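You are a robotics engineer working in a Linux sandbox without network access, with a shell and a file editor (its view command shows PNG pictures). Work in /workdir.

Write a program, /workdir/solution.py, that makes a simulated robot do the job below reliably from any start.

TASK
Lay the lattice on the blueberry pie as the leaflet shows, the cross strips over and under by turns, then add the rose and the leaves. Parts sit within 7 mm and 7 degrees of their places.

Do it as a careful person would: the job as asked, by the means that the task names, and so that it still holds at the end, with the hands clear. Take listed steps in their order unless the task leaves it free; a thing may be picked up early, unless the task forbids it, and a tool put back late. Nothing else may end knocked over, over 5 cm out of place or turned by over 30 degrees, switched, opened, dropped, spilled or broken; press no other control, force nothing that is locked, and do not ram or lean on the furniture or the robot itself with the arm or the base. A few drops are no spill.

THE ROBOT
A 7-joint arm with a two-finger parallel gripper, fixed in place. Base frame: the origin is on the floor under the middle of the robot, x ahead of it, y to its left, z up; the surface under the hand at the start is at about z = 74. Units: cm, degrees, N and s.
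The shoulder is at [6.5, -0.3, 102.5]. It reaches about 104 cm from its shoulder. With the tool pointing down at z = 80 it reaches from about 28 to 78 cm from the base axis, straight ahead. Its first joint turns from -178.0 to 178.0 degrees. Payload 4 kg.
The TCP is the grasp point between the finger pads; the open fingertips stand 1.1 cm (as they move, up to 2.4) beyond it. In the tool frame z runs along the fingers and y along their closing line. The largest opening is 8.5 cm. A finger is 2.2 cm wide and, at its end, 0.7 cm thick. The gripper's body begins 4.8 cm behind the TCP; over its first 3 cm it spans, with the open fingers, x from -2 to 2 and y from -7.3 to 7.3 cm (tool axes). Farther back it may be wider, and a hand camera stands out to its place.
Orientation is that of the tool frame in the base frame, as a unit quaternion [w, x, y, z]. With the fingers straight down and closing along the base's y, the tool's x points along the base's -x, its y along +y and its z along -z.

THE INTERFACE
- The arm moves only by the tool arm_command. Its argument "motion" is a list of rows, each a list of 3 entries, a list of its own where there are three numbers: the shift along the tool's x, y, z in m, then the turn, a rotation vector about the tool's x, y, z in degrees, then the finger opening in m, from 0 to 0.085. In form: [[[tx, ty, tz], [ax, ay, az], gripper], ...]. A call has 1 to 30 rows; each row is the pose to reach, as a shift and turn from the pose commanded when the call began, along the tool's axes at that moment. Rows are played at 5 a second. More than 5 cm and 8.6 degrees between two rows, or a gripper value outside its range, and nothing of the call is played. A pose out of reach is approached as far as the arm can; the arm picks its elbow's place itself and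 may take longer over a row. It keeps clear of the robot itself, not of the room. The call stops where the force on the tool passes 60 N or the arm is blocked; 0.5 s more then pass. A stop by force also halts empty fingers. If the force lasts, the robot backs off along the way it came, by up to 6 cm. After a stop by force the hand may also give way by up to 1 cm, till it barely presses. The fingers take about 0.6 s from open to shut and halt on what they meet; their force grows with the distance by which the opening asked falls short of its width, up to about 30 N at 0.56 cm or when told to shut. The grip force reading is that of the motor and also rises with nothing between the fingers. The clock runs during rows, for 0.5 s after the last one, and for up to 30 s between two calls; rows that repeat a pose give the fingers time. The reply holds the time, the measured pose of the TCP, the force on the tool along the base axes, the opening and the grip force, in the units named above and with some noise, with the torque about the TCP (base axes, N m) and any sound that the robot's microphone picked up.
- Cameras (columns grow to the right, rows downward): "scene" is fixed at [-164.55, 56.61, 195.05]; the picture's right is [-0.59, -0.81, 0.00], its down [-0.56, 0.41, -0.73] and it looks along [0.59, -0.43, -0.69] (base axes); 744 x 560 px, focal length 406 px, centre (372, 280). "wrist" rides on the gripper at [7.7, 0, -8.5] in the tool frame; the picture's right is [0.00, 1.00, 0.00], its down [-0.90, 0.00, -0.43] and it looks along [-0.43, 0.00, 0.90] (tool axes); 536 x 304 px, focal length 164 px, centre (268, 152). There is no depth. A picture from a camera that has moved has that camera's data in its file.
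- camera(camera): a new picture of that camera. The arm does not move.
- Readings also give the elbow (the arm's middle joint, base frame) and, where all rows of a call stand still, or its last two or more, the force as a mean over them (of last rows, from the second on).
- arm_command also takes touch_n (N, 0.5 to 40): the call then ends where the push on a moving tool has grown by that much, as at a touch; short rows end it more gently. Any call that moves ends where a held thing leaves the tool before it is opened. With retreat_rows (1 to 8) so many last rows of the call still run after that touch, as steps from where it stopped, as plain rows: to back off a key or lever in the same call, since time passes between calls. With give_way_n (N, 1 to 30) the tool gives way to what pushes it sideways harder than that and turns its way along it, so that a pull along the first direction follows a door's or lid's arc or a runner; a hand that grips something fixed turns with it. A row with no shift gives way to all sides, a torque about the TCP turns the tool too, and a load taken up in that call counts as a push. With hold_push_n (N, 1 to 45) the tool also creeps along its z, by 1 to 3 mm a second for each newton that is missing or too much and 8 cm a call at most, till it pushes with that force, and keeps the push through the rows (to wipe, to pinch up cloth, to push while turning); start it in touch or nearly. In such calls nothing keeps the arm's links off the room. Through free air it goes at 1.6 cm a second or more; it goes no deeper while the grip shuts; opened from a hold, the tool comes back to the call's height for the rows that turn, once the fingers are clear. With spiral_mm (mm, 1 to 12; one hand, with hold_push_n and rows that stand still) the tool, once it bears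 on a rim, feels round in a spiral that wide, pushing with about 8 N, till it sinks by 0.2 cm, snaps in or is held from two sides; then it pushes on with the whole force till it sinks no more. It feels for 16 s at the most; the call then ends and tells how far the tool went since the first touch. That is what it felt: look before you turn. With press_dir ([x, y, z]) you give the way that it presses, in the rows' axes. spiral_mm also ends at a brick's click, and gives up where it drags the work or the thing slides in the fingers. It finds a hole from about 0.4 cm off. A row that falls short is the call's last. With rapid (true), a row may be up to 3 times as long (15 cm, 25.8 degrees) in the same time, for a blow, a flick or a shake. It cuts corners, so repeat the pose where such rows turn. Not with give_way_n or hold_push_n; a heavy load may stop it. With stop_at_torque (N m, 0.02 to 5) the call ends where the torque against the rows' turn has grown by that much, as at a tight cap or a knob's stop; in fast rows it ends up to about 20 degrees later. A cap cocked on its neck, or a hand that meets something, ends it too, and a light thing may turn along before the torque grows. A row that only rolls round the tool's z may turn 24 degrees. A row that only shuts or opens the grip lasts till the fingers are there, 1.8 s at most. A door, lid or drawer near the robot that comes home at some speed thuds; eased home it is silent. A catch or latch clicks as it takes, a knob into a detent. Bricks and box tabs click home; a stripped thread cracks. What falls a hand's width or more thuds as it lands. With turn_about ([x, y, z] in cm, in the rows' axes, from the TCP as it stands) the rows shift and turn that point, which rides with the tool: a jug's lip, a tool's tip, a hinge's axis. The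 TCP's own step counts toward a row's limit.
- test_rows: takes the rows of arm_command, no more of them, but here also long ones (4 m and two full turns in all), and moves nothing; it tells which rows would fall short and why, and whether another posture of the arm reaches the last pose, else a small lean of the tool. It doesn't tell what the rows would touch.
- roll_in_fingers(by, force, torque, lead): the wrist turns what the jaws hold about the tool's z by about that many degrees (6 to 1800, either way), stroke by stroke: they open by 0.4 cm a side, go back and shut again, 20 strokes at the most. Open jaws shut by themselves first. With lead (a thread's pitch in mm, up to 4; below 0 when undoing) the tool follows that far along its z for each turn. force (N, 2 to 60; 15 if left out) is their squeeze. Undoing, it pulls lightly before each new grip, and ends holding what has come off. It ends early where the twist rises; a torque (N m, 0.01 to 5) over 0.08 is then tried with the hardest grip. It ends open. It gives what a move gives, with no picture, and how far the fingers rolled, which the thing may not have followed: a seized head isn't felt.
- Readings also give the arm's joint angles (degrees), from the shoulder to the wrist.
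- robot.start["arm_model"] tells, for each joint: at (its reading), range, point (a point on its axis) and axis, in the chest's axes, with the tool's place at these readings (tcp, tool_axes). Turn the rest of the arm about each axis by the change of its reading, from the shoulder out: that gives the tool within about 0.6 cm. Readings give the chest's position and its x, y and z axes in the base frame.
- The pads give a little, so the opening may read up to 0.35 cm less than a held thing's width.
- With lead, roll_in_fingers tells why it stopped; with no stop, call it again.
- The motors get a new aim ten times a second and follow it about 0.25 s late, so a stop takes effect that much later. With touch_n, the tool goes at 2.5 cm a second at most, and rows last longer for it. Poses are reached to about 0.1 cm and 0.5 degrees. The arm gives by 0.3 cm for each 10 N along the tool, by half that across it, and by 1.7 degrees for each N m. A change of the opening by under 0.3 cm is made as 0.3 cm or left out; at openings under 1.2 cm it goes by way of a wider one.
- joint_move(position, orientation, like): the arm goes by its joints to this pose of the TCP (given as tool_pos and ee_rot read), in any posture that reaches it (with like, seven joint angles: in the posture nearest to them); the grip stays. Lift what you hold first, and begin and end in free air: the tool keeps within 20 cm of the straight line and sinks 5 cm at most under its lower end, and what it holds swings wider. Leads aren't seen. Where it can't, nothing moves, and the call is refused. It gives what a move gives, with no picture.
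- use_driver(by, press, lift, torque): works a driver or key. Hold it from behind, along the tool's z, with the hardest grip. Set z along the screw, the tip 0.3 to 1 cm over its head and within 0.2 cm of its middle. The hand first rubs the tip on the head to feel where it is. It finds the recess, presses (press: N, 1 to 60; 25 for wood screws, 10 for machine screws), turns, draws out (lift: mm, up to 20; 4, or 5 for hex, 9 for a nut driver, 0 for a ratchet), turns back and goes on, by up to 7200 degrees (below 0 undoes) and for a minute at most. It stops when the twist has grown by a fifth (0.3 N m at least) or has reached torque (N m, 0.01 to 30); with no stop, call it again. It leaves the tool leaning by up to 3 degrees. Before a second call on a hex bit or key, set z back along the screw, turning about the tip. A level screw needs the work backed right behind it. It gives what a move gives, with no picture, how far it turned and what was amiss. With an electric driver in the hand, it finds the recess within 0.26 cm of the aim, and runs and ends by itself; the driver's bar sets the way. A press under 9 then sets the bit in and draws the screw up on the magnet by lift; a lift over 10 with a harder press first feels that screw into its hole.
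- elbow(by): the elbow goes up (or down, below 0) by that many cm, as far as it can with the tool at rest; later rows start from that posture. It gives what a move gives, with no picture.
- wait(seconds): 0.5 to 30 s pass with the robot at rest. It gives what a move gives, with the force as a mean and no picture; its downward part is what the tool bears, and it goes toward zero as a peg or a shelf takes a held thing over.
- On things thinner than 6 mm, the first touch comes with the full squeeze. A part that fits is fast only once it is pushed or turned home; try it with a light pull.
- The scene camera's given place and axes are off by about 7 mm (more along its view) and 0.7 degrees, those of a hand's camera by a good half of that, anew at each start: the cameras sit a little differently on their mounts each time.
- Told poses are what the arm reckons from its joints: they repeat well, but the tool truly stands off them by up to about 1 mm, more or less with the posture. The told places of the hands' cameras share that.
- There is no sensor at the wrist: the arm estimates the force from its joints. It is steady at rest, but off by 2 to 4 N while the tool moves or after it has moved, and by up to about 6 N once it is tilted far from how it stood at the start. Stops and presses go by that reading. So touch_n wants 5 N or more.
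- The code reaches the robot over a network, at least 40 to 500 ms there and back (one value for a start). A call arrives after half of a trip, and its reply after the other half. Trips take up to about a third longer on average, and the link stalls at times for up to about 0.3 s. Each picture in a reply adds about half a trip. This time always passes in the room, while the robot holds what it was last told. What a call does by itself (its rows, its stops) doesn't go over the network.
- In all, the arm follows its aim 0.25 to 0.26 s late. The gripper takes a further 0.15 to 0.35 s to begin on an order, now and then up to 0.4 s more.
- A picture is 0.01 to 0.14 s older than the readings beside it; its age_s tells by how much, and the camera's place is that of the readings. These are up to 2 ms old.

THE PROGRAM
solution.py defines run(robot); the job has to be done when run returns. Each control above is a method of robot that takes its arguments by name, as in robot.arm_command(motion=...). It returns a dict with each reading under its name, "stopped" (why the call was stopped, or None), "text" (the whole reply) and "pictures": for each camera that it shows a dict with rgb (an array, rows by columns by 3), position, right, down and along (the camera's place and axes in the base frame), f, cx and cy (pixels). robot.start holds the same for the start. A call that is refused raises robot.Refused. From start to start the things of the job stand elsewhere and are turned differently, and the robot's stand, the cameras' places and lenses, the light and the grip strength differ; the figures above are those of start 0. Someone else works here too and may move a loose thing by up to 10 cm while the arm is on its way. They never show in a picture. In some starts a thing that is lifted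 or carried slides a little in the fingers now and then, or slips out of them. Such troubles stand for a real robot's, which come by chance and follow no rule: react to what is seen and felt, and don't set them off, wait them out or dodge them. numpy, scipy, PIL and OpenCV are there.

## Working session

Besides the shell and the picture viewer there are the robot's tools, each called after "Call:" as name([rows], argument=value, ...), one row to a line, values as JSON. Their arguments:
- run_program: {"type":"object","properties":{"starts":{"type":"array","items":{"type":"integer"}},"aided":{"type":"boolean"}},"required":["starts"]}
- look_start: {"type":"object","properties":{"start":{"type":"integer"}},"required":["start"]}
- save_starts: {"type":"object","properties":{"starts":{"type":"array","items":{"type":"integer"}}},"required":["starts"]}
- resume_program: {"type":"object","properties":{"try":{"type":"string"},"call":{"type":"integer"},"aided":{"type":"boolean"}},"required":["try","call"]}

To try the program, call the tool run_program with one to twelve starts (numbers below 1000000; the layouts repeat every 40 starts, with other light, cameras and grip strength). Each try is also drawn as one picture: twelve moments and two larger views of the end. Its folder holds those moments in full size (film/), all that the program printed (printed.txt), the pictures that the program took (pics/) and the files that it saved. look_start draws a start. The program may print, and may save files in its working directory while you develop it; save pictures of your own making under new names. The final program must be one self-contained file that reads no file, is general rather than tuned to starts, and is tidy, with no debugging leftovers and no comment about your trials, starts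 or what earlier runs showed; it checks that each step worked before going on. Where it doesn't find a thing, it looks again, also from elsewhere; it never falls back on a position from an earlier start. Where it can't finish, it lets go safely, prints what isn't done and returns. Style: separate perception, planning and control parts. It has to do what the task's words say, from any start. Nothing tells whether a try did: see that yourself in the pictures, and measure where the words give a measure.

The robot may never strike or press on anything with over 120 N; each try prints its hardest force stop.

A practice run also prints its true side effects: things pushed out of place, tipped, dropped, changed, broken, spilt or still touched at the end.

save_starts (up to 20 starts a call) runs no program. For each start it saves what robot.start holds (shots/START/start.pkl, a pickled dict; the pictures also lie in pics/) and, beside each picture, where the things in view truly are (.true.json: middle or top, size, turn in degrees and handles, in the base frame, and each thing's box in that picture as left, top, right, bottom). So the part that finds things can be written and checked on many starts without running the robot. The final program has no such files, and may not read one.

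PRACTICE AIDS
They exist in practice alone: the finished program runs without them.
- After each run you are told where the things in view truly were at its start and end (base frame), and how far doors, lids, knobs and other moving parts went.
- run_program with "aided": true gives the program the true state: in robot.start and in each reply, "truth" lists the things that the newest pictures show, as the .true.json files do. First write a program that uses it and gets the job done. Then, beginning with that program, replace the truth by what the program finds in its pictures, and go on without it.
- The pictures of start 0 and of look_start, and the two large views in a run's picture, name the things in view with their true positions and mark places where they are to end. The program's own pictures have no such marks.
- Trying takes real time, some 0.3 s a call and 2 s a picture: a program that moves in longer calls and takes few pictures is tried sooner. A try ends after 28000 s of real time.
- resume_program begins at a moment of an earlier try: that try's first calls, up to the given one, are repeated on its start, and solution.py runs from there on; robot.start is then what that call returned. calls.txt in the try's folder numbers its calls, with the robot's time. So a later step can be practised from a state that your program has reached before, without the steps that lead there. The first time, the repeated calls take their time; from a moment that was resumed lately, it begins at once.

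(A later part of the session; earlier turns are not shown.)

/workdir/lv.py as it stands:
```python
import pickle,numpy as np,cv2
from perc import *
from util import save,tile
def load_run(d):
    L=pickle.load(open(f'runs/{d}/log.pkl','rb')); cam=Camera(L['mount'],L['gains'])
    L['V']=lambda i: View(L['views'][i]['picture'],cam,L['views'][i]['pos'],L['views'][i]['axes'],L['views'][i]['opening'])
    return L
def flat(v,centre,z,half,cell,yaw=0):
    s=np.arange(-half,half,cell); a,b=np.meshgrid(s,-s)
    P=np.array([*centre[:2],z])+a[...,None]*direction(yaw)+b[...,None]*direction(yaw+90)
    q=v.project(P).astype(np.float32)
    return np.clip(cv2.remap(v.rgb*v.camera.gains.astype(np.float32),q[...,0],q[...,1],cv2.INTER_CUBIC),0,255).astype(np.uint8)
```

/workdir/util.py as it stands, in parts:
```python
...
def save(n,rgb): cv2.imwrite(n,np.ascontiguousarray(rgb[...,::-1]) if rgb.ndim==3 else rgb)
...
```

Call:
run_program(starts=[20,21,22,23,24,25,26,27,28,29], aided=false)

```text
start 20: the program ran to its end; ended at 411 s after 285 calls; force stops 0; side effects: none; picture: runs/024_start20/film.png
truly, at the start (base frame, cm): short frozen strip middle [43.3, -33.8, 75.2], turned -4.0 degrees; long frozen strip middle [43.9, -23.9, 75.2], turned -4.0 degrees; short frozen strip middle [43.6, -28.8, 75.2], turned -4.0 degrees; short frozen strip middle [39.2, 47.4, 75.2], turned -3.0 degrees; long frozen strip middle [44.3, -18.9, 75.2], turned -4.0 degrees; long frozen strip middle [44.6, -13.9, 75.2], turned -4.0 degrees; long frozen strip middle [38.8, 37.4, 75.2], turned -3.0 degrees; short frozen strip middle [39.0, 42.4, 75.2], turned -3.0 degrees; long frozen strip middle [38.6, 32.4, 75.2], turned -3.0 degrees; long frozen strip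 middle [38.3, 27.4, 75.2], turned -3.0 degrees; pastry leaf middle [55.9, 44.0, 75.2], turned -93.0 degrees; pastry leaf middle [55.6, 36.6, 75.2], turned -93.0 degrees; pastry leaf middle [55.2, 29.2, 75.2], turned -93.0 degrees; pastry leaf middle [61.2, -17.6, 75.2], turned -94.0 degrees; pastry leaf middle [60.7, -25.0, 75.2], turned -94.0 degrees; pastry leaf middle [60.2, -32.4, 75.2], turned -94.0 degrees
truly, at the end (base frame, cm): short frozen strip middle [55.3, 6.5, 79.5], turned 90.0 degrees; long frozen strip middle [46.5, 2.0, 80.0], turned 0.0 degrees; short frozen strip middle [46.6, -2.3, 79.0], turned 0.0 degrees; short frozen strip middle [37.7, 6.6, 79.5], turned 90.0 degrees; long frozen strip middle [50.8, 6.6, 79.5], turned 90.0 degrees; long frozen strip middle [46.5, 6.5, 79.0], turned 0.0 degrees; long frozen strip middle [46.5, 10.9, 80.0], turned 0.0 degrees; short frozen strip middle [46.7, 15.3, 79.0], turned 0.0 degrees; long frozen strip middle [42.1, 6.5, 79.5], turned 89.0 degrees; long frozen strip middle [46.5, 6.7, 79.5], turned 90.0 degrees; pastry leaf middle [46.5, 2.2, 80.5], turned -89.0 degrees; pastry leaf middle [53.1, 2.1, 80.5], turned 145.0 degrees; pastry leaf middle [39.9, 10.9, 80.5], turned 148.0 degrees; pastry leaf middle [39.9, 2.1, 80.5], turned 35.0 degrees; pastry leaf middle [53.2, 10.8, 80.5], turned 32.0 degrees; pastry leaf middle [46.5, 10.9, 80.5], turned 91.0 degrees
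Leaving out a rose: no rose is to be found.
Not done: rose at (0.0, 0.0)

start 21: the program ran to its end; ended at 398 s after 253 calls; force stops 0; side effects: none; picture: runs/024_start21/film.png
truly, at the start (base frame, cm): short frozen strip middle [48.3, -29.2, 75.2], turned -2.0 degrees; long frozen strip middle [48.7, -19.2, 75.2], turned -2.0 degrees; short frozen strip middle [48.5, -24.2, 75.2], turned -2.0 degrees; short frozen strip middle [46.8, 52.7, 75.2], turned 1.0 degrees; long frozen strip middle [48.9, -14.2, 75.2], turned -2.0 degrees; long frozen strip middle [49.1, -9.2, 75.2], turned -2.0 degrees; long frozen strip middle [47.0, 42.7, 75.2], turned 1.0 degrees; short frozen strip middle [46.9, 47.7, 75.2], turned 1.0 degrees; long frozen strip middle [47.1, 37.7, 75.2], turned 1.0 degrees; long frozen strip middle [47.2, 32.7, 75.2], turned 1.0 degrees; pastry leaf middle [63.7, 50.5, 75.2], turned -89.0 degrees; pastry leaf middle [63.8, 43.1, 75.2], turned -89.0 degrees; pastry leaf middle [64.0, 35.7, 75.2], turned -89.0 degrees; pastry leaf middle [65.8, -12.4, 75.2], turned -92.0 degrees; pastry leaf middle [65.5, -19.8, 75.2], turned -92.0 degrees; pastry leaf middle [65.2, -27.2, 75.2], turned -92.0 degrees
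truly, at the end (base frame, cm): short frozen strip middle [60.4, 11.6, 79.5], turned 91.0 degrees; long frozen strip middle [51.6, 7.0, 80.0], turned 1.0 degrees; short frozen strip middle [51.7, 2.7, 79.0], turned 0.0 degrees; short frozen strip middle [42.7, 11.5, 79.5], turned 91.0 degrees; long frozen strip middle [56.0, 11.5, 79.5], turned 91.0 degrees; long frozen strip middle [51.6, 11.5, 79.0], turned 1.0 degrees; long frozen strip middle [51.5, 15.9, 80.0], turned 0.0 degrees; short frozen strip middle [51.5, 20.3, 79.0], turned 1.0 degrees; long frozen strip middle [47.0, 11.5, 79.5], turned 91.0 degrees; long frozen strip middle [51.5, 11.5, 79.5], turned 91.0 degrees; pastry leaf middle [51.6, 7.2, 80.5], turned -91.0 degrees; pastry leaf middle [51.4, 16.0, 80.5], turned -90.0 degrees; pastry leaf middle [58.2, 7.2, 80.5], turned 146.0 degrees; pastry leaf middle [44.9, 15.8, 80.5], turned -34.0 degrees; pastry leaf middle [44.9, 7.1, 80.5], turned 35.0 degrees; pastry leaf middle [58.1, 15.9, 80.5], turned 35.0 degrees
The lattice, the rose and the leaves are in place.

start 22: the program ran to its end; ended at 386 s after 253 calls; force stops 0; side effects: none; picture: runs/024_start22/film.png
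truly, at the start (base frame, cm): short frozen strip middle [46.5, -29.1, 75.2], turned 1.0 degrees; long frozen strip middle [46.3, -19.1, 75.2], turned 1.0 degrees; short frozen strip middle [46.4, -24.1, 75.2], turned 1.0 degrees; short frozen strip middle [47.9, 52.5, 75.2], turned 0.0 degrees; long frozen strip middle [46.2, -14.1, 75.2], turned 1.0 degrees; long frozen strip middle [46.1, -9.1, 75.2], turned 1.0 degrees; long frozen strip middle [47.9, 42.5, 75.2], turned 0.0 degrees; short frozen strip middle [47.9, 47.5, 75.2], turned 0.0 degrees; long frozen strip middle [47.9, 37.5, 75.2], turned 0.0 degrees; long frozen strip middle [47.9, 32.5, 75.2], turned 0.0 degrees; pastry leaf middle [64.7, 49.9, 75.2], turned -90.0 degrees; pastry leaf middle [64.7, 42.5, 75.2], turned -90.0 degrees; pastry leaf middle [64.7, 35.1, 75.2], turned -90.0 degrees; pastry leaf middle [63.0, -11.3, 75.2], turned -89.0 degrees; pastry leaf middle [63.1, -18.7, 75.2], turned -89.0 degrees; pastry leaf middle [63.3, -26.1, 75.2], turned -89.0 degrees
truly, at the end (base frame, cm): short frozen strip middle [42.9, 11.4, 79.5], turned 90.0 degrees; long frozen strip middle [51.7, 7.0, 80.0], turned 0.0 degrees; short frozen strip middle [51.8, 2.6, 79.0], turned 0.0 degrees; short frozen strip middle [60.3, 11.5, 79.5], turned 90.0 degrees; long frozen strip middle [47.1, 11.3, 79.5], turned 91.0 degrees; long frozen strip middle [51.6, 11.4, 79.0], turned 1.0 degrees; long frozen strip middle [51.5, 15.8, 80.0], turned 0.0 degrees; short frozen strip middle [51.5, 20.2, 79.0], turned 0.0 degrees; long frozen strip middle [56.0, 11.4, 79.5], turned 90.0 degrees; long frozen strip middle [51.5, 11.4, 79.5], turned 90.0 degrees; pastry leaf middle [51.7, 7.1, 80.5], turned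 -90.0 degrees; pastry leaf middle [51.5, 15.9, 80.5], turned -91.0 degrees; pastry leaf middle [58.3, 7.0, 80.5], turned 146.0 degrees; pastry leaf middle [45.0, 15.9, 80.5], turned -35.0 degrees; pastry leaf middle [45.0, 7.0, 80.5], turned 33.0 degrees; pastry leaf middle [58.1, 15.8, 80.5], turned 35.0 degrees
The lattice, the rose and the leaves are in place.

start 23: the program ran to its end; ended at 366 s after 254 calls; force stops 0; side effects: none; picture: runs/024_start23/film.png
truly, at the start (base frame, cm): short frozen strip middle [60.4, 4.1, 75.2], turned 51.0 degrees; long frozen strip middle [52.6, 10.4, 75.2], turned 51.0 degrees; short frozen strip middle [56.5, 7.2, 75.2], turned 51.0 degrees; short frozen strip middle [3.0, 60.7, 75.2], turned 46.0 degrees; long frozen strip middle [48.8, 13.5, 75.2], turned 51.0 degrees; long frozen strip middle [44.9, 16.7, 75.2], turned 51.0 degrees; long frozen strip middle [10.1, 53.7, 75.2], turned 46.0 degrees; short frozen strip middle [6.5, 57.2, 75.2], turned 46.0 degrees; long frozen strip middle [13.7, 50.2, 75.2], turned 46.0 degrees; long frozen strip middle [17.2, 46.7, 75.2], turned 46.0 degrees; pastry leaf middle [16.6, 70.9, 75.2], turned -44.0 degrees; pastry leaf middle [21.9, 65.7, 75.2], turned -44.0 degrees; pastry leaf middle [27.1, 60.6, 75.2], turned -44.0 degrees; pastry leaf middle [57.5, 28.1, 75.2], turned -39.0 degrees; pastry leaf middle [63.3, 23.4, 75.2], turned -39.0 degrees; pastry leaf middle [69.0, 18.7, 75.2], turned -39.0 degrees
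truly, at the end (base frame, cm): short frozen strip middle [29.1, 31.3, 79.5], turned 135.0 degrees; long frozen strip middle [38.5, 34.3, 80.0], turned 45.0 degrees; short frozen strip middle [41.5, 31.4, 79.0], turned 45.0 degrees; short frozen strip middle [41.5, 43.8, 79.5], turned 135.0 degrees; long frozen strip middle [32.3, 34.5, 79.5], turned 135.0 degrees; long frozen strip middle [35.4, 37.6, 79.5], turned 135.0 degrees; long frozen strip middle [32.2, 40.7, 80.0], turned 45.0 degrees; short frozen strip middle [29.2, 43.9, 79.0], turned 45.0 degrees; long frozen strip middle [38.4, 40.6, 79.5], turned 135.0 degrees; long frozen strip middle [35.4, 37.6, 79.0], turned 45.0 degrees; pastry leaf middle [38.3, 34.4, 80.5], turned -45.0 degrees; pastry leaf middle [32.3, 40.8, 80.5], turned -45.0 degrees; pastry leaf middle [37.0, 45.4, 80.5], turned -101.0 degrees; pastry leaf middle [27.6, 36.0, 80.5], turned 11.0 degrees; pastry leaf middle [33.8, 29.9, 80.5], turned 81.0 degrees; pastry leaf middle [43.2, 39.1, 80.5], turned 11.0 degrees
The lattice, the rose and the leaves are in place.

start 24: the program ran to its end; ended at 335 s after 253 calls; force stops 0; side effects: none; picture: runs/024_start24/film.png
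truly, at the start (base frame, cm): short frozen strip middle [46.6, -28.6, 75.2], turned 3.0 degrees; long frozen strip middle [46.2, -18.6, 75.2], turned 3.0 degrees; short frozen strip middle [46.4, -23.6, 75.2], turned 3.0 degrees; short frozen strip middle [44.2, 52.0, 75.2], turned -2.0 degrees; long frozen strip middle [45.9, -13.7, 75.2], turned 3.0 degrees; long frozen strip middle [45.7, -8.7, 75.2], turned 3.0 degrees; long frozen strip middle [43.9, 42.0, 75.2], turned -2.0 degrees; short frozen strip middle [44.0, 47.0, 75.2], turned -2.0 degrees; long frozen strip middle [43.8, 37.0, 75.2], turned -2.0 degrees; long frozen strip middle [43.6, 32.0, 75.2], turned -2.0 degrees; pastry leaf middle [60.9, 49.0, 75.2], turned -92.0 degrees; pastry leaf middle [60.7, 41.6, 75.2], turned -92.0 degrees; pastry leaf middle [60.5, 34.2, 75.2], turned -92.0 degrees; pastry leaf middle [62.6, -10.5, 75.2], turned -87.0 degrees; pastry leaf middle [62.9, -17.8, 75.2], turned -87.0 degrees; pastry leaf middle [63.3, -25.2, 75.2], turned -87.0 degrees
truly, at the end (base frame, cm): short frozen strip middle [60.3, 11.5, 79.5], turned 89.0 degrees; long frozen strip middle [51.5, 7.1, 80.0], turned 0.0 degrees; short frozen strip middle [51.5, 2.7, 79.0], turned -1.0 degrees; short frozen strip middle [42.7, 11.6, 79.5], turned 90.0 degrees; long frozen strip middle [55.9, 11.5, 79.5], turned 90.0 degrees; long frozen strip middle [51.5, 11.5, 79.0], turned 0.0 degrees; long frozen strip middle [51.6, 15.8, 80.0], turned 0.0 degrees; short frozen strip middle [51.7, 20.3, 79.0], turned 0.0 degrees; long frozen strip middle [47.2, 11.5, 79.5], turned 90.0 degrees; long frozen strip middle [51.6, 11.5, 79.5], turned 90.0 degrees; pastry leaf middle [51.5, 7.1, 80.5],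 turned -91.0 degrees; pastry leaf middle [51.5, 15.9, 80.5], turned -89.0 degrees; pastry leaf middle [58.1, 7.1, 80.5], turned 144.0 degrees; pastry leaf middle [45.0, 15.9, 80.5], turned -34.0 degrees; pastry leaf middle [44.9, 7.1, 80.5], turned 34.0 degrees; pastry leaf middle [58.2, 15.9, 80.5], turned 34.0 degrees
The lattice, the rose and the leaves are in place.

start 25: the program ran to its end; ended at 398 s after 253 calls; force stops 0; side effects: none; picture: runs/024_start25/film.png
truly, at the start (base frame, cm): short frozen strip middle [56.2, 8.9, 75.2], turned 41.0 degrees; long frozen strip middle [49.6, 16.4, 75.2], turned 41.0 degrees; short frozen strip middle [52.9, 12.7, 75.2], turned 41.0 degrees; short frozen strip middle [-0.3, 65.9, 75.2], turned 49.0 degrees; long frozen strip middle [46.4, 20.2, 75.2], turned 41.0 degrees; long frozen strip middle [43.1, 24.0, 75.2], turned 41.0 degrees; long frozen strip middle [7.3, 59.4, 75.2], turned 49.0 degrees; short frozen strip middle [3.5, 62.6, 75.2], turned 49.0 degrees; long frozen strip middle [11.1, 56.1, 75.2], turned 49.0 degrees; long frozen strip middle [14.9, 52.9, 75.2], turned 49.0 degrees; pastry leaf middle [12.6, 76.9, 75.2], turned -41.0 degrees; pastry leaf middle [18.2, 72.1, 75.2], turned -41.0 degrees; pastry leaf middle [23.9, 67.3, 75.2], turned -41.0 degrees; pastry leaf middle [57.5, 33.0, 75.2], turned -49.0 degrees; pastry leaf middle [62.4, 27.4, 75.2], turned -49.0 degrees; pastry leaf middle [67.2, 21.8, 75.2], turned -49.0 degrees
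truly, at the end (base frame, cm): short frozen strip middle [38.0, 47.3, 79.5], turned 135.0 degrees; long frozen strip middle [35.0, 37.9, 80.0], turned 45.0 degrees; short frozen strip middle [38.1, 34.8, 79.0], turned 45.0 degrees; short frozen strip middle [25.5, 34.9, 79.5], turned 135.0 degrees; long frozen strip middle [35.0, 44.1, 79.5], turned 134.0 degrees; long frozen strip middle [31.8, 41.0, 79.0], turned 45.0 degrees; long frozen strip middle [28.7, 44.2, 80.0], turned 44.0 degrees; short frozen strip middle [25.7, 47.4, 79.0], turned 45.0 degrees; long frozen strip middle [28.7, 37.9, 79.5], turned 135.0 degrees; long frozen strip middle [31.8, 41.0, 79.5], turned 135.0 degrees; pastry leaf middle [34.9, 37.9, 80.5], turned -44.0 degrees; pastry leaf middle [28.7, 44.2, 80.5], turned -46.0 degrees; pastry leaf middle [39.7, 42.5, 80.5], turned -169.0 degrees; pastry leaf middle [24.1, 39.5, 80.5], turned 11.0 degrees; pastry leaf middle [30.2, 33.2, 80.5], turned 78.0 degrees; pastry leaf middle [33.4, 48.8, 80.5], turned 78.0 degrees
The lattice, the rose and the leaves are in place.

start 26: the program ran to its end; ended at 379 s after 255 calls; force stops 0; side effects: none; picture: runs/024_start26/film.png
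truly, at the start (base frame, cm): short frozen strip middle [68.1, 5.3, 75.2], turned 44.0 degrees; long frozen strip middle [61.1, 12.5, 75.2], turned 44.0 degrees; short frozen strip middle [64.6, 8.9, 75.2], turned 44.0 degrees; short frozen strip middle [9.4, 62.5, 75.2], turned 44.0 degrees; long frozen strip middle [57.7, 16.1, 75.2], turned 44.0 degrees; long frozen strip middle [54.2, 19.7, 75.2], turned 44.0 degrees; long frozen strip middle [16.3, 55.2, 75.2], turned 44.0 degrees; short frozen strip middle [12.9, 58.8, 75.2], turned 44.0 degrees; long frozen strip middle [19.8, 51.6, 75.2], turned 44.0 degrees; long frozen strip middle [23.3, 48.0, 75.2], turned 44.0 degrees; pastry leaf middle [23.4, 72.2, 75.2], turned -46.0 degrees; pastry leaf middle [28.5, 66.8, 75.2], turned -46.0 degrees; pastry leaf middle [33.6, 61.5, 75.2], turned -46.0 degrees; pastry leaf middle [68.1, 29.5, 75.2], turned -46.0 degrees; pastry leaf middle [73.2, 24.1, 75.2], turned -46.0 degrees; pastry leaf middle [78.3, 18.8, 75.2], turned -46.0 degrees
truly, at the end (base frame, cm): short frozen strip middle [48.5, 43.8, 79.5], turned 136.0 degrees; long frozen strip middle [45.5, 34.4, 80.0], turned 46.0 degrees; short frozen strip middle [48.7, 31.3, 79.0], turned 45.0 degrees; short frozen strip middle [36.2, 31.2, 79.5], turned 135.0 degrees; long frozen strip middle [45.5, 40.6, 79.5], turned 136.0 degrees; long frozen strip middle [42.5, 37.5, 79.0], turned 45.0 degrees; long frozen strip middle [39.4, 40.5, 80.0], turned 46.0 degrees; short frozen strip middle [36.2, 43.6, 79.0], turned 46.0 degrees; long frozen strip middle [39.3, 34.3, 79.5], turned 135.0 degrees; long frozen strip middle [42.4, 37.5, 79.5], turned 135.0 degrees; pastry leaf middle [39.3, 40.6,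 80.5], turned -44.0 degrees; pastry leaf middle [43.8, 45.3, 80.5], turned -101.0 degrees; pastry leaf middle [34.8, 35.9, 80.5], turned -169.0 degrees; pastry leaf middle [40.9, 29.7, 80.5], turned 79.0 degrees; pastry leaf middle [50.2, 39.2, 80.5], turned 11.0 degrees; pastry leaf middle [45.5, 34.4, 80.5], turned -45.0 degrees
The lattice, the rose and the leaves are in place.

start 27: the program ran to its end; ended at 374 s after 255 calls; force stops 0; side effects: none; picture: runs/024_start27/film.png
truly, at the start (base frame, cm): short frozen strip middle [69.1, 8.0, 75.2], turned 43.0 degrees; long frozen strip middle [62.3, 15.3, 75.2], turned 43.0 degrees; short frozen strip middle [65.7, 11.6, 75.2], turned 43.0 degrees; short frozen strip middle [10.9, 64.5, 75.2], turned 44.0 degrees; long frozen strip middle [58.9, 19.0, 75.2], turned 43.0 degrees; long frozen strip middle [55.5, 22.7, 75.2], turned 43.0 degrees; long frozen strip middle [17.9, 57.4, 75.2], turned 44.0 degrees; short frozen strip middle [14.4, 60.9, 75.2], turned 44.0 degrees; long frozen strip middle [21.4, 53.8, 75.2], turned 44.0 degrees; long frozen strip middle [24.9, 50.2, 75.2], turned 44.0 degrees; pastry leaf middle [24.7, 74.4, 75.2], turned -46.0 degrees; pastry leaf middle [29.9, 69.1, 75.2], turned -46.0 degrees; pastry leaf middle [35.1, 63.9, 75.2], turned -46.0 degrees; pastry leaf middle [69.6, 32.2, 75.2], turned -47.0 degrees; pastry leaf middle [74.7, 26.7, 75.2], turned -47.0 degrees; pastry leaf middle [79.7, 21.3, 75.2], turned -47.0 degrees
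truly, at the end (base frame, cm): short frozen strip middle [48.6, 43.7, 79.5], turned 135.0 degrees; long frozen strip middle [45.6, 34.4, 80.0], turned 45.0 degrees; short frozen strip middle [48.7, 31.3, 79.0], turned 45.0 degrees; short frozen strip middle [36.2, 31.4, 79.5], turned 135.0 degrees; long frozen strip middle [45.6, 40.6, 79.5], turned 135.0 degrees; long frozen strip middle [42.4, 37.4, 79.0], turned 45.0 degrees; long frozen strip middle [39.3, 40.7, 80.0], turned 45.0 degrees; short frozen strip middle [36.2, 43.8, 79.0], turned 45.0 degrees; long frozen strip middle [39.3, 34.4, 79.5], turned 135.0 degrees; long frozen strip middle [42.4, 37.5, 79.5], turned 135.0 degrees; pastry leaf middle [39.3, 40.6, 80.5], turned -45.0 degrees; pastry leaf middle [44.0, 45.3, 80.5], turned -101.0 degrees; pastry leaf middle [34.6, 36.0, 80.5], turned -168.0 degrees; pastry leaf middle [40.9, 29.7, 80.5], turned 78.0 degrees; pastry leaf middle [50.2, 39.1, 80.5], turned 13.0 degrees; pastry leaf middle [45.5, 34.4, 80.5], turned -45.0 degrees
The lattice, the rose and the leaves are in place.

start 28: the program ran to its end; ended at 339 s after 253 calls; force stops 0; side effects: none; picture: runs/024_start28/film.png
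truly, at the start (base frame, cm): short frozen strip middle [43.0, -29.2, 75.2], turned -2.0 degrees; long frozen strip middle [43.3, -19.2, 75.2], turned -2.0 degrees; short frozen strip middle [43.2, -24.2, 75.2], turned -2.0 degrees; short frozen strip middle [41.2, 51.7, 75.2], turned 0.0 degrees; long frozen strip middle [43.5, -14.2, 75.2], turned -2.0 degrees; long frozen strip middle [43.6, -9.2, 75.2], turned -2.0 degrees; long frozen strip middle [41.2, 41.7, 75.2], turned 0.0 degrees; short frozen strip middle [41.2, 46.7, 75.2], turned 0.0 degrees; long frozen strip middle [41.2, 36.7, 75.2], turned 0.0 degrees; long frozen strip middle [41.2, 31.7, 75.2], turned 0.0 degrees; pastry leaf middle [58.0, 49.1, 75.2], turned -90.0 degrees; pastry leaf middle [58.0, 41.7, 75.2], turned -90.0 degrees; pastry leaf middle [58.0, 34.3, 75.2], turned -90.0 degrees; pastry leaf middle [60.3, -12.3, 75.2], turned -92.0 degrees; pastry leaf middle [60.1, -19.7, 75.2], turned -92.0 degrees; pastry leaf middle [59.9, -27.1, 75.2], turned -92.0 degrees
truly, at the end (base frame, cm): short frozen strip middle [55.3, 11.5, 79.5], turned 90.0 degrees; long frozen strip middle [46.5, 7.0, 80.0], turned 0.0 degrees; short frozen strip middle [46.6, 2.6, 79.0], turned 0.0 degrees; short frozen strip middle [37.7, 11.6, 79.5], turned 90.0 degrees; long frozen strip middle [50.8, 11.4, 79.5], turned 90.0 degrees; long frozen strip middle [46.5, 11.5, 79.5], turned 90.0 degrees; long frozen strip middle [46.5, 15.9, 80.0], turned 0.0 degrees; short frozen strip middle [46.6, 20.3, 79.0], turned 0.0 degrees; long frozen strip middle [42.1, 11.5, 79.5], turned 90.0 degrees; long frozen strip middle [46.5, 11.5, 79.0], turned 0.0 degrees; pastry leaf middle [46.4, 7.2, 80.5], turned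 -89.0 degrees; pastry leaf middle [46.5, 15.9, 80.5], turned -91.0 degrees; pastry leaf middle [53.1, 7.0, 80.5], turned 147.0 degrees; pastry leaf middle [39.9, 15.8, 80.5], turned -34.0 degrees; pastry leaf middle [39.8, 7.0, 80.5], turned 33.0 degrees; pastry leaf middle [53.1, 15.8, 80.5], turned 34.0 degrees
The lattice, the rose and the leaves are in place.

start 29: the program ran to its end; ended at 405 s after 294 calls; force stops 0; side effects: none; picture: runs/024_start29/film.png
truly, at the start (base frame, cm): short frozen strip middle [34.7, -24.1, 75.2], turned -6.0 degrees; long frozen strip middle [35.7, -14.1, 75.2], turned -6.0 degrees; short frozen strip middle [35.2, -19.1, 75.2], turned -6.0 degrees; short frozen strip middle [34.3, 56.1, 75.2], turned 0.0 degrees; long frozen strip middle [36.3, -9.2, 75.2], turned -6.0 degrees; long frozen strip middle [36.8, -4.2, 75.2], turned -6.0 degrees; long frozen strip middle [34.2, 46.1, 75.2], turned 0.0 degrees; short frozen strip middle [34.2, 51.1, 75.2], turned 0.0 degrees; long frozen strip middle [34.2, 41.1, 75.2], turned 0.0 degrees; long frozen strip middle [34.2, 36.1, 75.2], turned 0.0 degrees; pastry leaf middle [51.1, 53.4, 75.2], turned -90.0 degrees; pastry leaf middle [51.0, 46.0, 75.2], turned -90.0 degrees; pastry leaf middle [51.0, 38.6, 75.2], turned -90.0 degrees; pastry leaf middle [53.2, -8.5, 75.2], turned -96.0 degrees; pastry leaf middle [52.5, -15.9, 75.2], turned -96.0 degrees; pastry leaf middle [51.7, -23.2, 75.2], turned -96.0 degrees
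truly, at the end (base frame, cm): short frozen strip middle [32.7, 16.5, 79.5], turned 91.0 degrees; long frozen strip middle [41.5, 12.1, 80.0], turned 1.0 degrees; short frozen strip middle [41.7, 7.7, 79.0], turned 1.0 degrees; short frozen strip middle [50.5, 16.7, 79.5], turned 91.0 degrees; long frozen strip middle [37.2, 16.4, 79.5], turned 91.0 degrees; long frozen strip middle [41.6, 16.5, 79.5], turned 91.0 degrees; long frozen strip middle [41.4, 20.9, 80.0], turned 1.0 degrees; short frozen strip middle [41.6, 25.3, 79.0], turned 1.0 degrees; long frozen strip middle [46.1, 16.7, 79.5], turned 91.0 degrees; long frozen strip middle [41.6, 16.4, 79.0], turned 1.0 degrees; pastry leaf middle [41.6, 12.1, 80.5], turned -90.0 degrees; pastry leaf middle [41.4, 20.9, 80.5], turned -90.0 degrees; pastry leaf middle [48.3, 12.3, 80.5], turned 146.0 degrees; pastry leaf middle [35.0, 21.0, 80.5], turned -35.0 degrees; pastry leaf middle [35.0, 12.0, 80.5], turned 33.0 degrees; pastry leaf middle [48.0, 21.0, 80.5], turned 33.0 degrees
The lattice, the rose and the leaves are in place.
```

View /workdir/runs/024_start20/film.png

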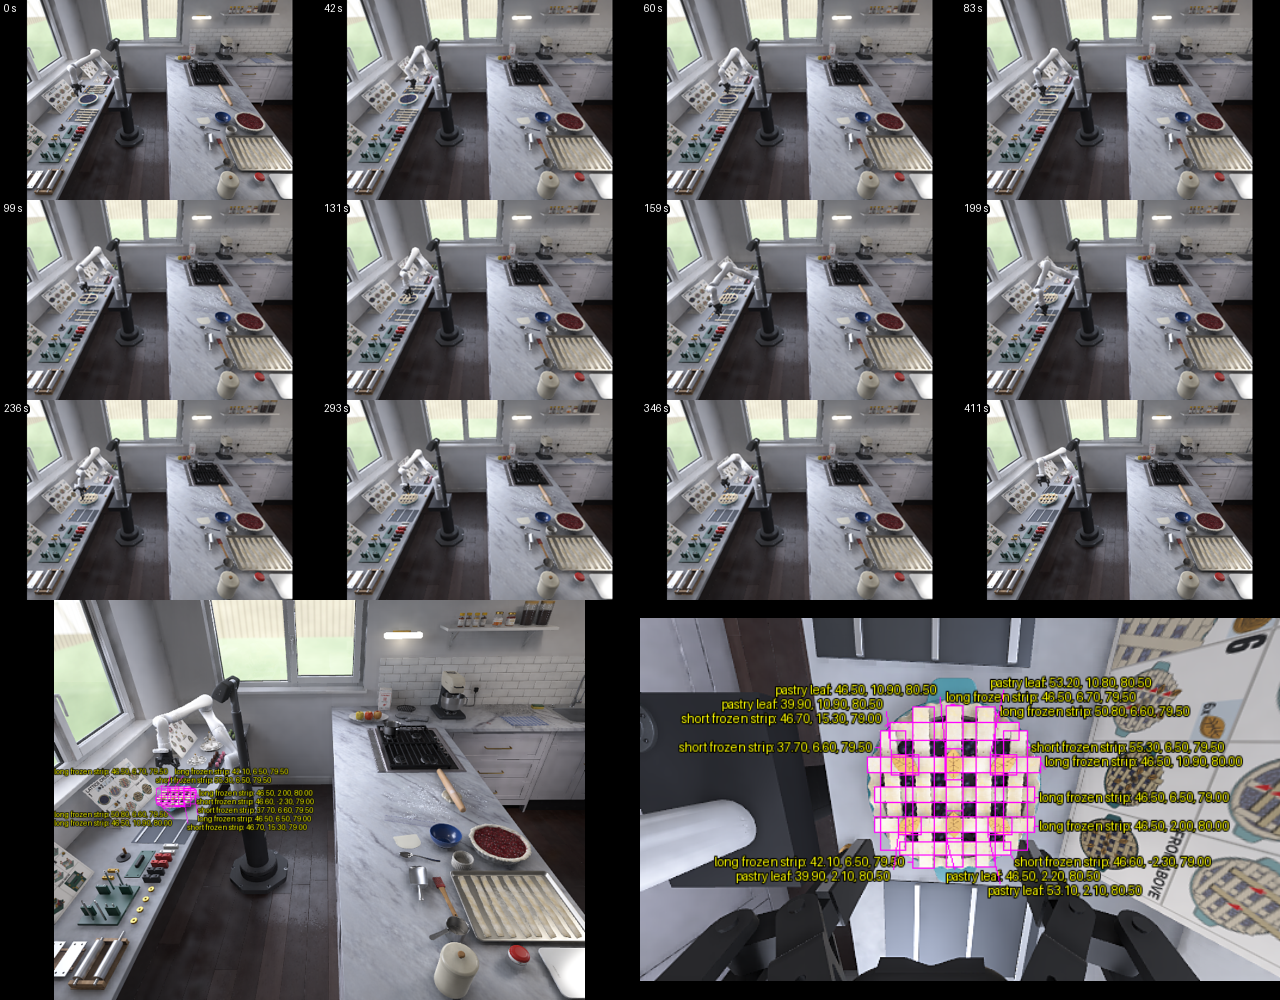

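```bash
cd /workdir; ls runs/024_start20 runs/024_start20/film; ls runs/024_start20/pics | wc -l; ls runs/024_start20/pics | head -20; sed -n 1,20p runs/024_start20/calls.txt | cut -c1-220
```

```text
runs/024_start20:
calls.txt
film
film.png
pics
printed.txt
solution.py

runs/024_start20/film:
00_0s.png
01_42s.png
02_60s.png
03_83s.png
04_99s.png
05_131s.png
06_159s.png
07_199s.png
08_236s.png
09_293s.png
10_346s.png
11_411s.png
190
000_scene.json
000_scene.png
000_wrist.json
000_wrist.png
003_wrist.json
003_wrist.png
005_wrist.json
005_wrist.png
008_wrist.json
008_wrist.png
010_wrist.json
010_wrist.png
013_wrist.json
013_wrist.png
019_wrist.json
019_wrist.png
021_wrist.json
021_wrist.png
027_wrist.json
027_wrist.png
1 8.2 s joint_move
2 8.3 s camera
3 12.2 s arm_command
4 12.2 s camera
5 16.0 s arm_command
6 16.1 s camera
7 19.9 s arm_command
8 20.0 s camera
9 36.3 s arm_command
10 36.4 s camera
11 38.0 s arm_command
12 39.4 s arm_command
13 40.8 s arm_command
14 42.0 s arm_command
15 42.1 s camera
16 44.1 s arm_command
17 44.2 s camera
18 45.5 s arm_command
19 46.9 s arm_command
20 47.9 s arm_command
```

```bash
cd /workdir && ls runs/024_start20/pics/*.png | xargs -n1 basename | tr '\n' ' '; python3 - <<'E'
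from PIL import Image
import glob
fs=sorted(glob.glob('runs/024_start20/pics/*_wrist.png'))[:4]
W=Image.new('RGB',(536*2*2,304*2*2))
for i,f in enumerate(fs):
    W.paste(Image.open(f).resize((1072,608),Image.LANCZOS),((i%2)*1072,(i//2)*608))
W.save('v/a.png')
E
cat t33.py | head -40; cat show.sh
```

```text
000_scene.png 000_wrist.png 003_wrist.png 005_wrist.png 008_wrist.png 010_wrist.png 013_wrist.png 019_wrist.png 021_wrist.png 027_wrist.png 029_wrist.png 035_wrist.png 038_wrist.png 044_wrist.png 046_wrist.png 052_wrist.png 055_wrist.png 061_wrist.png 063_wrist.png 069_wrist.png 072_wrist.png 078_wrist.png 080_wrist.png 086_wrist.png 089_wrist.png 094_wrist.png 097_wrist.png 102_wrist.png 105_wrist.png 110_wrist.png 113_wrist.png 118_wrist.png 121_wrist.png 126_wrist.png 129_wrist.png 134_wrist.png 137_wrist.png 142_wrist.png 145_wrist.png 150_wrist.png 152_wrist.png 158_wrist.png 160_wrist.png 166_wrist.png 168_wrist.png 173_wrist.png 176_wrist.png 178_wrist.png 180_wrist.png 182_wrist.png 185_wrist.png 187_wrist.png 189_wrist.png 191_wrist.png 194_wrist.png 196_wrist.png 198_wrist.png 200_wrist.png 203_wrist.png 205_wrist.png 207_wrist.png 209_wrist.png 212_wrist.png 214_wrist.png 216_wrist.png 218_wrist.png 221_wrist.png 223_wrist.png 225_wrist.png 230_wrist.png 233_wrist.png 238_wrist.png 241_wrist.png 247_wrist.png 250_wrist.png 255_wrist.png 257_wrist.png 263_wrist.png 265_wrist.png 270_wrist.png 272_wrist.png 278_wrist.png 280_wrist.png 285_wrist.png 288_wrist.png 293_wrist.png 295_wrist.png 300_wrist.png 302_wrist.png 308_wrist.png 310_wrist.png 315_wrist.png 317_wrist.png 320_wrist.png 322_wrist.png from t26 import *
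import perc_before as PB
from multiprocessing import Pool
KB={k.name:k for k in (PB.LONG,PB.SHORT,PB.LEAF,PB.ROSE,PB.PIE)}
def terr(L,i,kind,pose):
    T=[t for t in L['views'][i]['truth'] or [] if kind.name.split()[0] in t['name'] and 'leaflet' not in t['name']]
    return min([distance(t['centre'],pose) for t in T]+[99])
def one(d):
    L=load_run(d[5:]); out=[]; n=0
    for e in L['events']:
        if e[0] not in('examine','locate') or 'strip' not in e[2]: continue
        kind=K[e[2]]; views=[L['V'](i) for i in e[1]]; sp=level_spread(kind) if e[0]=='locate' else loose_spread(kind)
        f=measure(views,kind,e[4],sp,[Thing(K[n],q) for n,q in e[5]]); g=PB.measure(views,KB[e[2]],e[4],sp,[PB.Thing(KB[n],q) for n,q in e[5]]); n+=1
        a,b=terr(L,e[1][0],kind,f.pose),terr(L,e[1][0],kind,g.pose)
        if abs(a-b)>.1 and max(f.support,g.support)>.6: out.append('%s %s %s new %.2f (%.2f) old %.2f (%.2f)'%(d[5:],e[0],e[1],a,f.support,b,g.support))
    return n,out
if __name__=='__main__':
    R=Pool(4).map(one,sorted(glob.glob('runs/01[69]_*')+glob.glob('runs/02[02]_*')))
    print(sum(r[0] for r in R)); print('\n'.join(sum([r[1] for r in R],[])))
awk '/^==/{if(b~/FAULT|LOST|SLID|STOP/)printf "%s",b; b=""} {b=b $0 "\n"} END{printf "%s",b}' runs/$1/log.txt | grep -v 'spot #' | grep -v '^   EXAMINE' | grep -v '^   make_room' | grep -v 'same |' | grep -v '^   locate' | sed -E 's/ 0\.00\]/]/; s/^   //; s/stopped in row.*commanded pos//; s/twist.*stretch [0-9.]+ //' | cut -c1-125
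```

View /workdir/v/a.png

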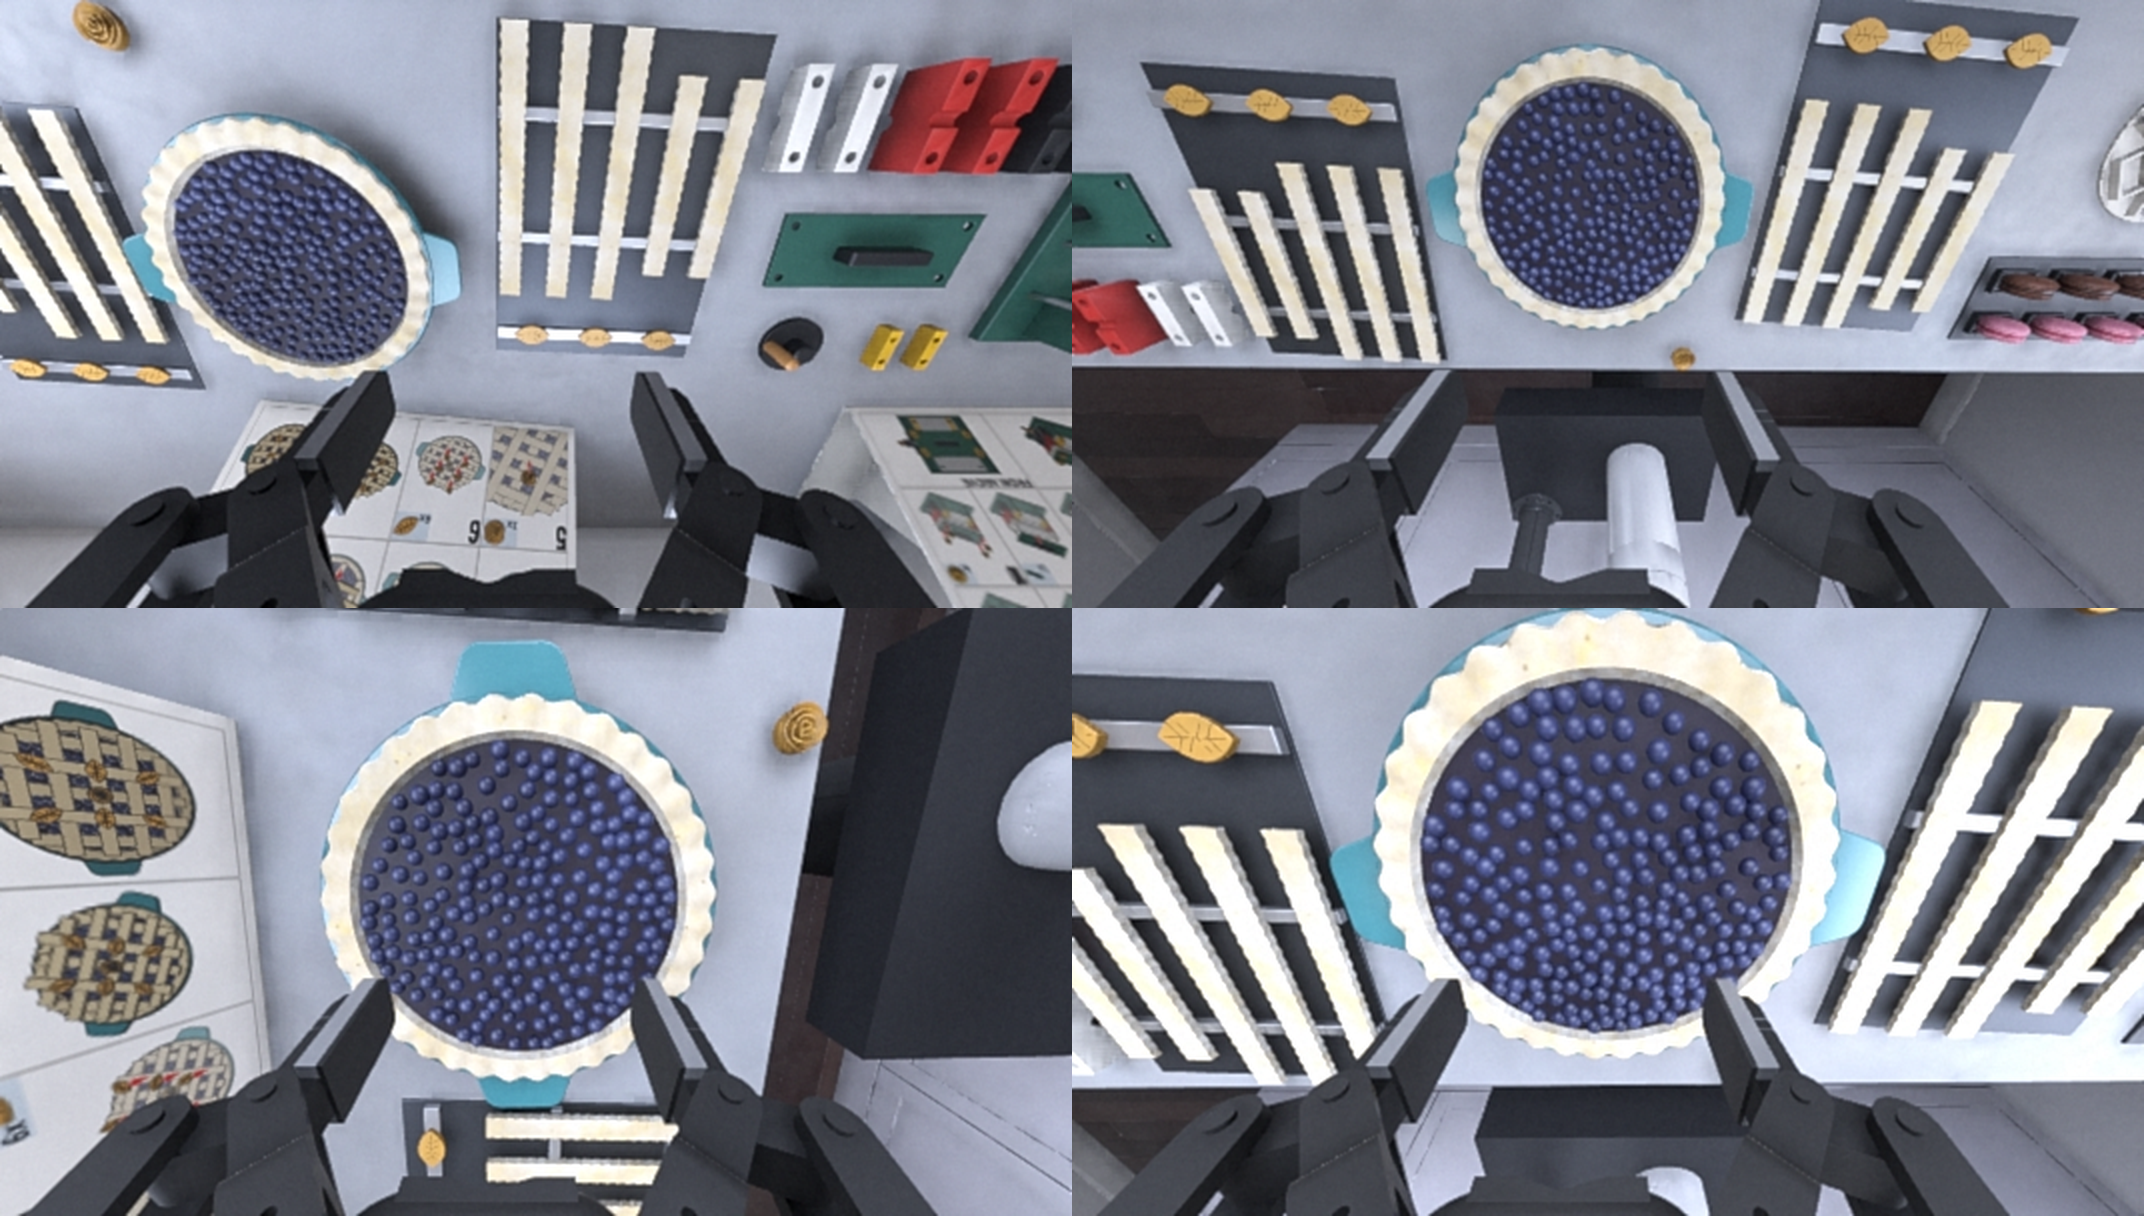

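```bash
cd /workdir && cat t26.py | head -40; cat runs/024_start20/pics/003_wrist.json; echo; sed -n 150,200p runs/024_start20/calls.txt | cut -c1-200 | tr '\n' ';'; cat t17.py | head -60
```

```text
from lv import *
import glob,sys
from scipy.optimize import brentq
K={k.name:k for k in (LONG,SHORT,LEAF,ROSE,PIE)}
def truth(L,i,kind,pose):
    T=[t for t in L['views'][i]['truth'] or [] if kind.name.split()[0] in t['name'] and 'leaflet' not in t['name']]
    if not T: return None
    t=min(T,key=lambda t:np.linalg.norm(np.array(t['centre'])-pose[:3]))
    if distance(t['centre'],pose)>2: return None
    tilt=min(t['tilt'],180-t['tilt']); ext=t['foot_top_z'][1]-t['foot_top_z'][0]
    ps=np.linspace(0,tilt,60); rs=np.degrees(np.arccos(np.clip(np.cos(np.radians(tilt))/np.cos(np.radians(ps)),0,1)))
    e=kind.length*np.sin(np.radians(ps))+kind.width*np.sin(np.radians(rs))*np.cos(np.radians(ps))+kind.height*np.cos(np.radians(tilt))
    k=np.argmin(abs(e-ext)); return t,ps[k],rs[k],sum(t['foot_top_z'])/2+kind.height/2*np.cos(np.radians(tilt))
def cases(pats):
    for d in sorted(sum([glob.glob('runs/'+p) for p in pats],[])):
        L=load_run(d[5:])
        for e in L['events']:
            if e[0]!='examine': continue
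            kind=K[e[2]]; tr=truth(L,e[1][0],kind,e[3])
            if tr: yield d[5:],L,e,kind,tr
if __name__=='__main__':
  for d,L,e,kind,(t,p,r,z) in cases(['015_*','018_*']):
    if kind is ROSE or t['tilt']==90: continue
    views=[L['V'](i) for i in e[1]]; others=[Thing(K[n],q) for n,q in e[5]]
    f=measure(views,kind,e[4],level_spread(kind)+[0,0,2,0,8,12],others)
    print(d[9:],e[1][0],kind.name[:2],'true p%.0f r%.0f'%(p,r),'| fit p%.1f r%.1f dz%.2f sup%.2f/%d'%(f.pose[4],f.pose[5],f.pose[2]-z,f.support,f.in_sight),'| old p%.1f dz%.2f'%(e[3][4],e[3][2]-z))
{"position": [52.03, 5.59, 111.26], "right": [0.0023, -1.0, 0.0006], "down": [-0.9036, -0.0019, 0.4285], "along": [-0.4285, -0.0015, -0.9036], "f": 163.6, "cx": 268.0, "cy": 152.0, "age_s": 0.13}
150 209.4 s camera;151 211.2 s arm_command;152 211.3 s camera;153 214.4 s arm_command;154 214.5 s camera;155 219.4 s arm_command;156 219.5 s camera;157 222.7 s arm_command;158 222.8 s camera;159 225.7 s arm_command;160 225.8 s camera;161 230.7 s arm_command;162 230.8 s camera;163 233.2 s arm_command;164 233.2 s camera;165 236.1 s arm_command;166 236.2 s camera;167 239.7 s arm_command;168 239.8 s camera;169 244.1 s arm_command;170 244.2 s camera;171 246.9 s arm_command;172 247.0 s camera;173 248.7 s arm_command;174 248.8 s camera;175 251.8 s arm_command;176 251.8 s camera;177 257.0 s arm_command;178 257.0 s camera;179 260.2 s arm_command;180 260.3 s camera;181 263.2 s arm_command;182 263.3 s camera;183 268.4 s arm_command;184 268.5 s camera;185 270.9 s arm_command;186 270.9 s camera;187 273.7 s arm_command;188 273.8 s camera;189 277.3 s arm_command;190 277.4 s camera;191 281.7 s arm_command;192 281.8 s camera;193 284.8 s arm_command;194 284.9 s camera;195 286.3 s arm_command;196 287.7 s arm_command;197 288.9 s arm_command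;198 290.3 s arm_command;199 290.3 s camera;200 293.4 s arm_command;from job import *
import json,glob,time
from t13 import pie_of
K={'long':LONG,'short':SHORT,'pastry leaf':LEAF}
class R: start={"ee_rot":[0,0,1,0],"tool_pos":[30,0,100],"gripper_width":8.5,"joint angles":[0]*7}
for d in sorted(glob.glob('runs/01[12]_*')+glob.glob('runs/007_start[03678]')):
    i=int(d.split('start')[1]); T=json.load(open(glob.glob(f'shots/{i}/pics/*scene*.true.json')[0]))['things']
    j=Job(R); j.pie=Thing(PIE,pie_of(d)); t0=time.time()
    j.waiting=[Thing(k,flat_pose(*t['centre'][:2],75.5,t['yaw'])) for t in T for n,k in K.items() if t['name'].startswith(n)]+[Thing(ROSE,flat_pose(*to_world(j.pie.pose,[0,18,0])[:2],75.4,0))]
    out=[]
    for pl in leaflet_places():
        p=j.choose(pl)
        if p is None: out.append('NONE'); continue
        tg=pl.pose(j.pie.pose); g=plan_grasp(p,tg,j.known()); h=held_pose(p.kind,p.pose,g.hand); l=laying_hand(p.kind,h,tg,j.known())
        drop=l.pose_in_world(h)[2]-tg[2]; g2=plan_grasp(Thing(p.kind,tg),tg,j.known())
        if g.hand.tilt or p.kind is ROSE or g.depth<.79 or not g2 or abs(drop-.37)>.02 or g2.depth<.42: out.append('%s t%d s%d d%.2f dr%.2f re%s'%(p.kind.name[:2],g.hand.tilt,wrap(g.hand.heading-p.pose[3],180)*(p.kind is LEAF),g.depth,drop,g2 and round(g2.depth,2)))
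        j.done.append(pl)
    print(i,round(time.time()-t0,1),' | '.join(out))
```

```bash
cd /workdir && python3 - <<'E'
from PIL import Image, ImageDraw
import glob
fs=[f for f in sorted(glob.glob('runs/024_start20/pics/*_wrist.png')) if 173<=int(f.split('/')[-1][:3])<=225]
print(len(fs))
W=Image.new('RGB',(402*5,228*5))
for i,f in enumerate(fs[:25]):
    im=Image.open(f).resize((402,228),Image.LANCZOS); ImageDraw.Draw(im).text((4,4),f.split('/')[-1][:3],fill='red')
    W.paste(im,((i%5)*402,(i//5)*228))
W.save('v/a.png')
E
```

```text
24
```

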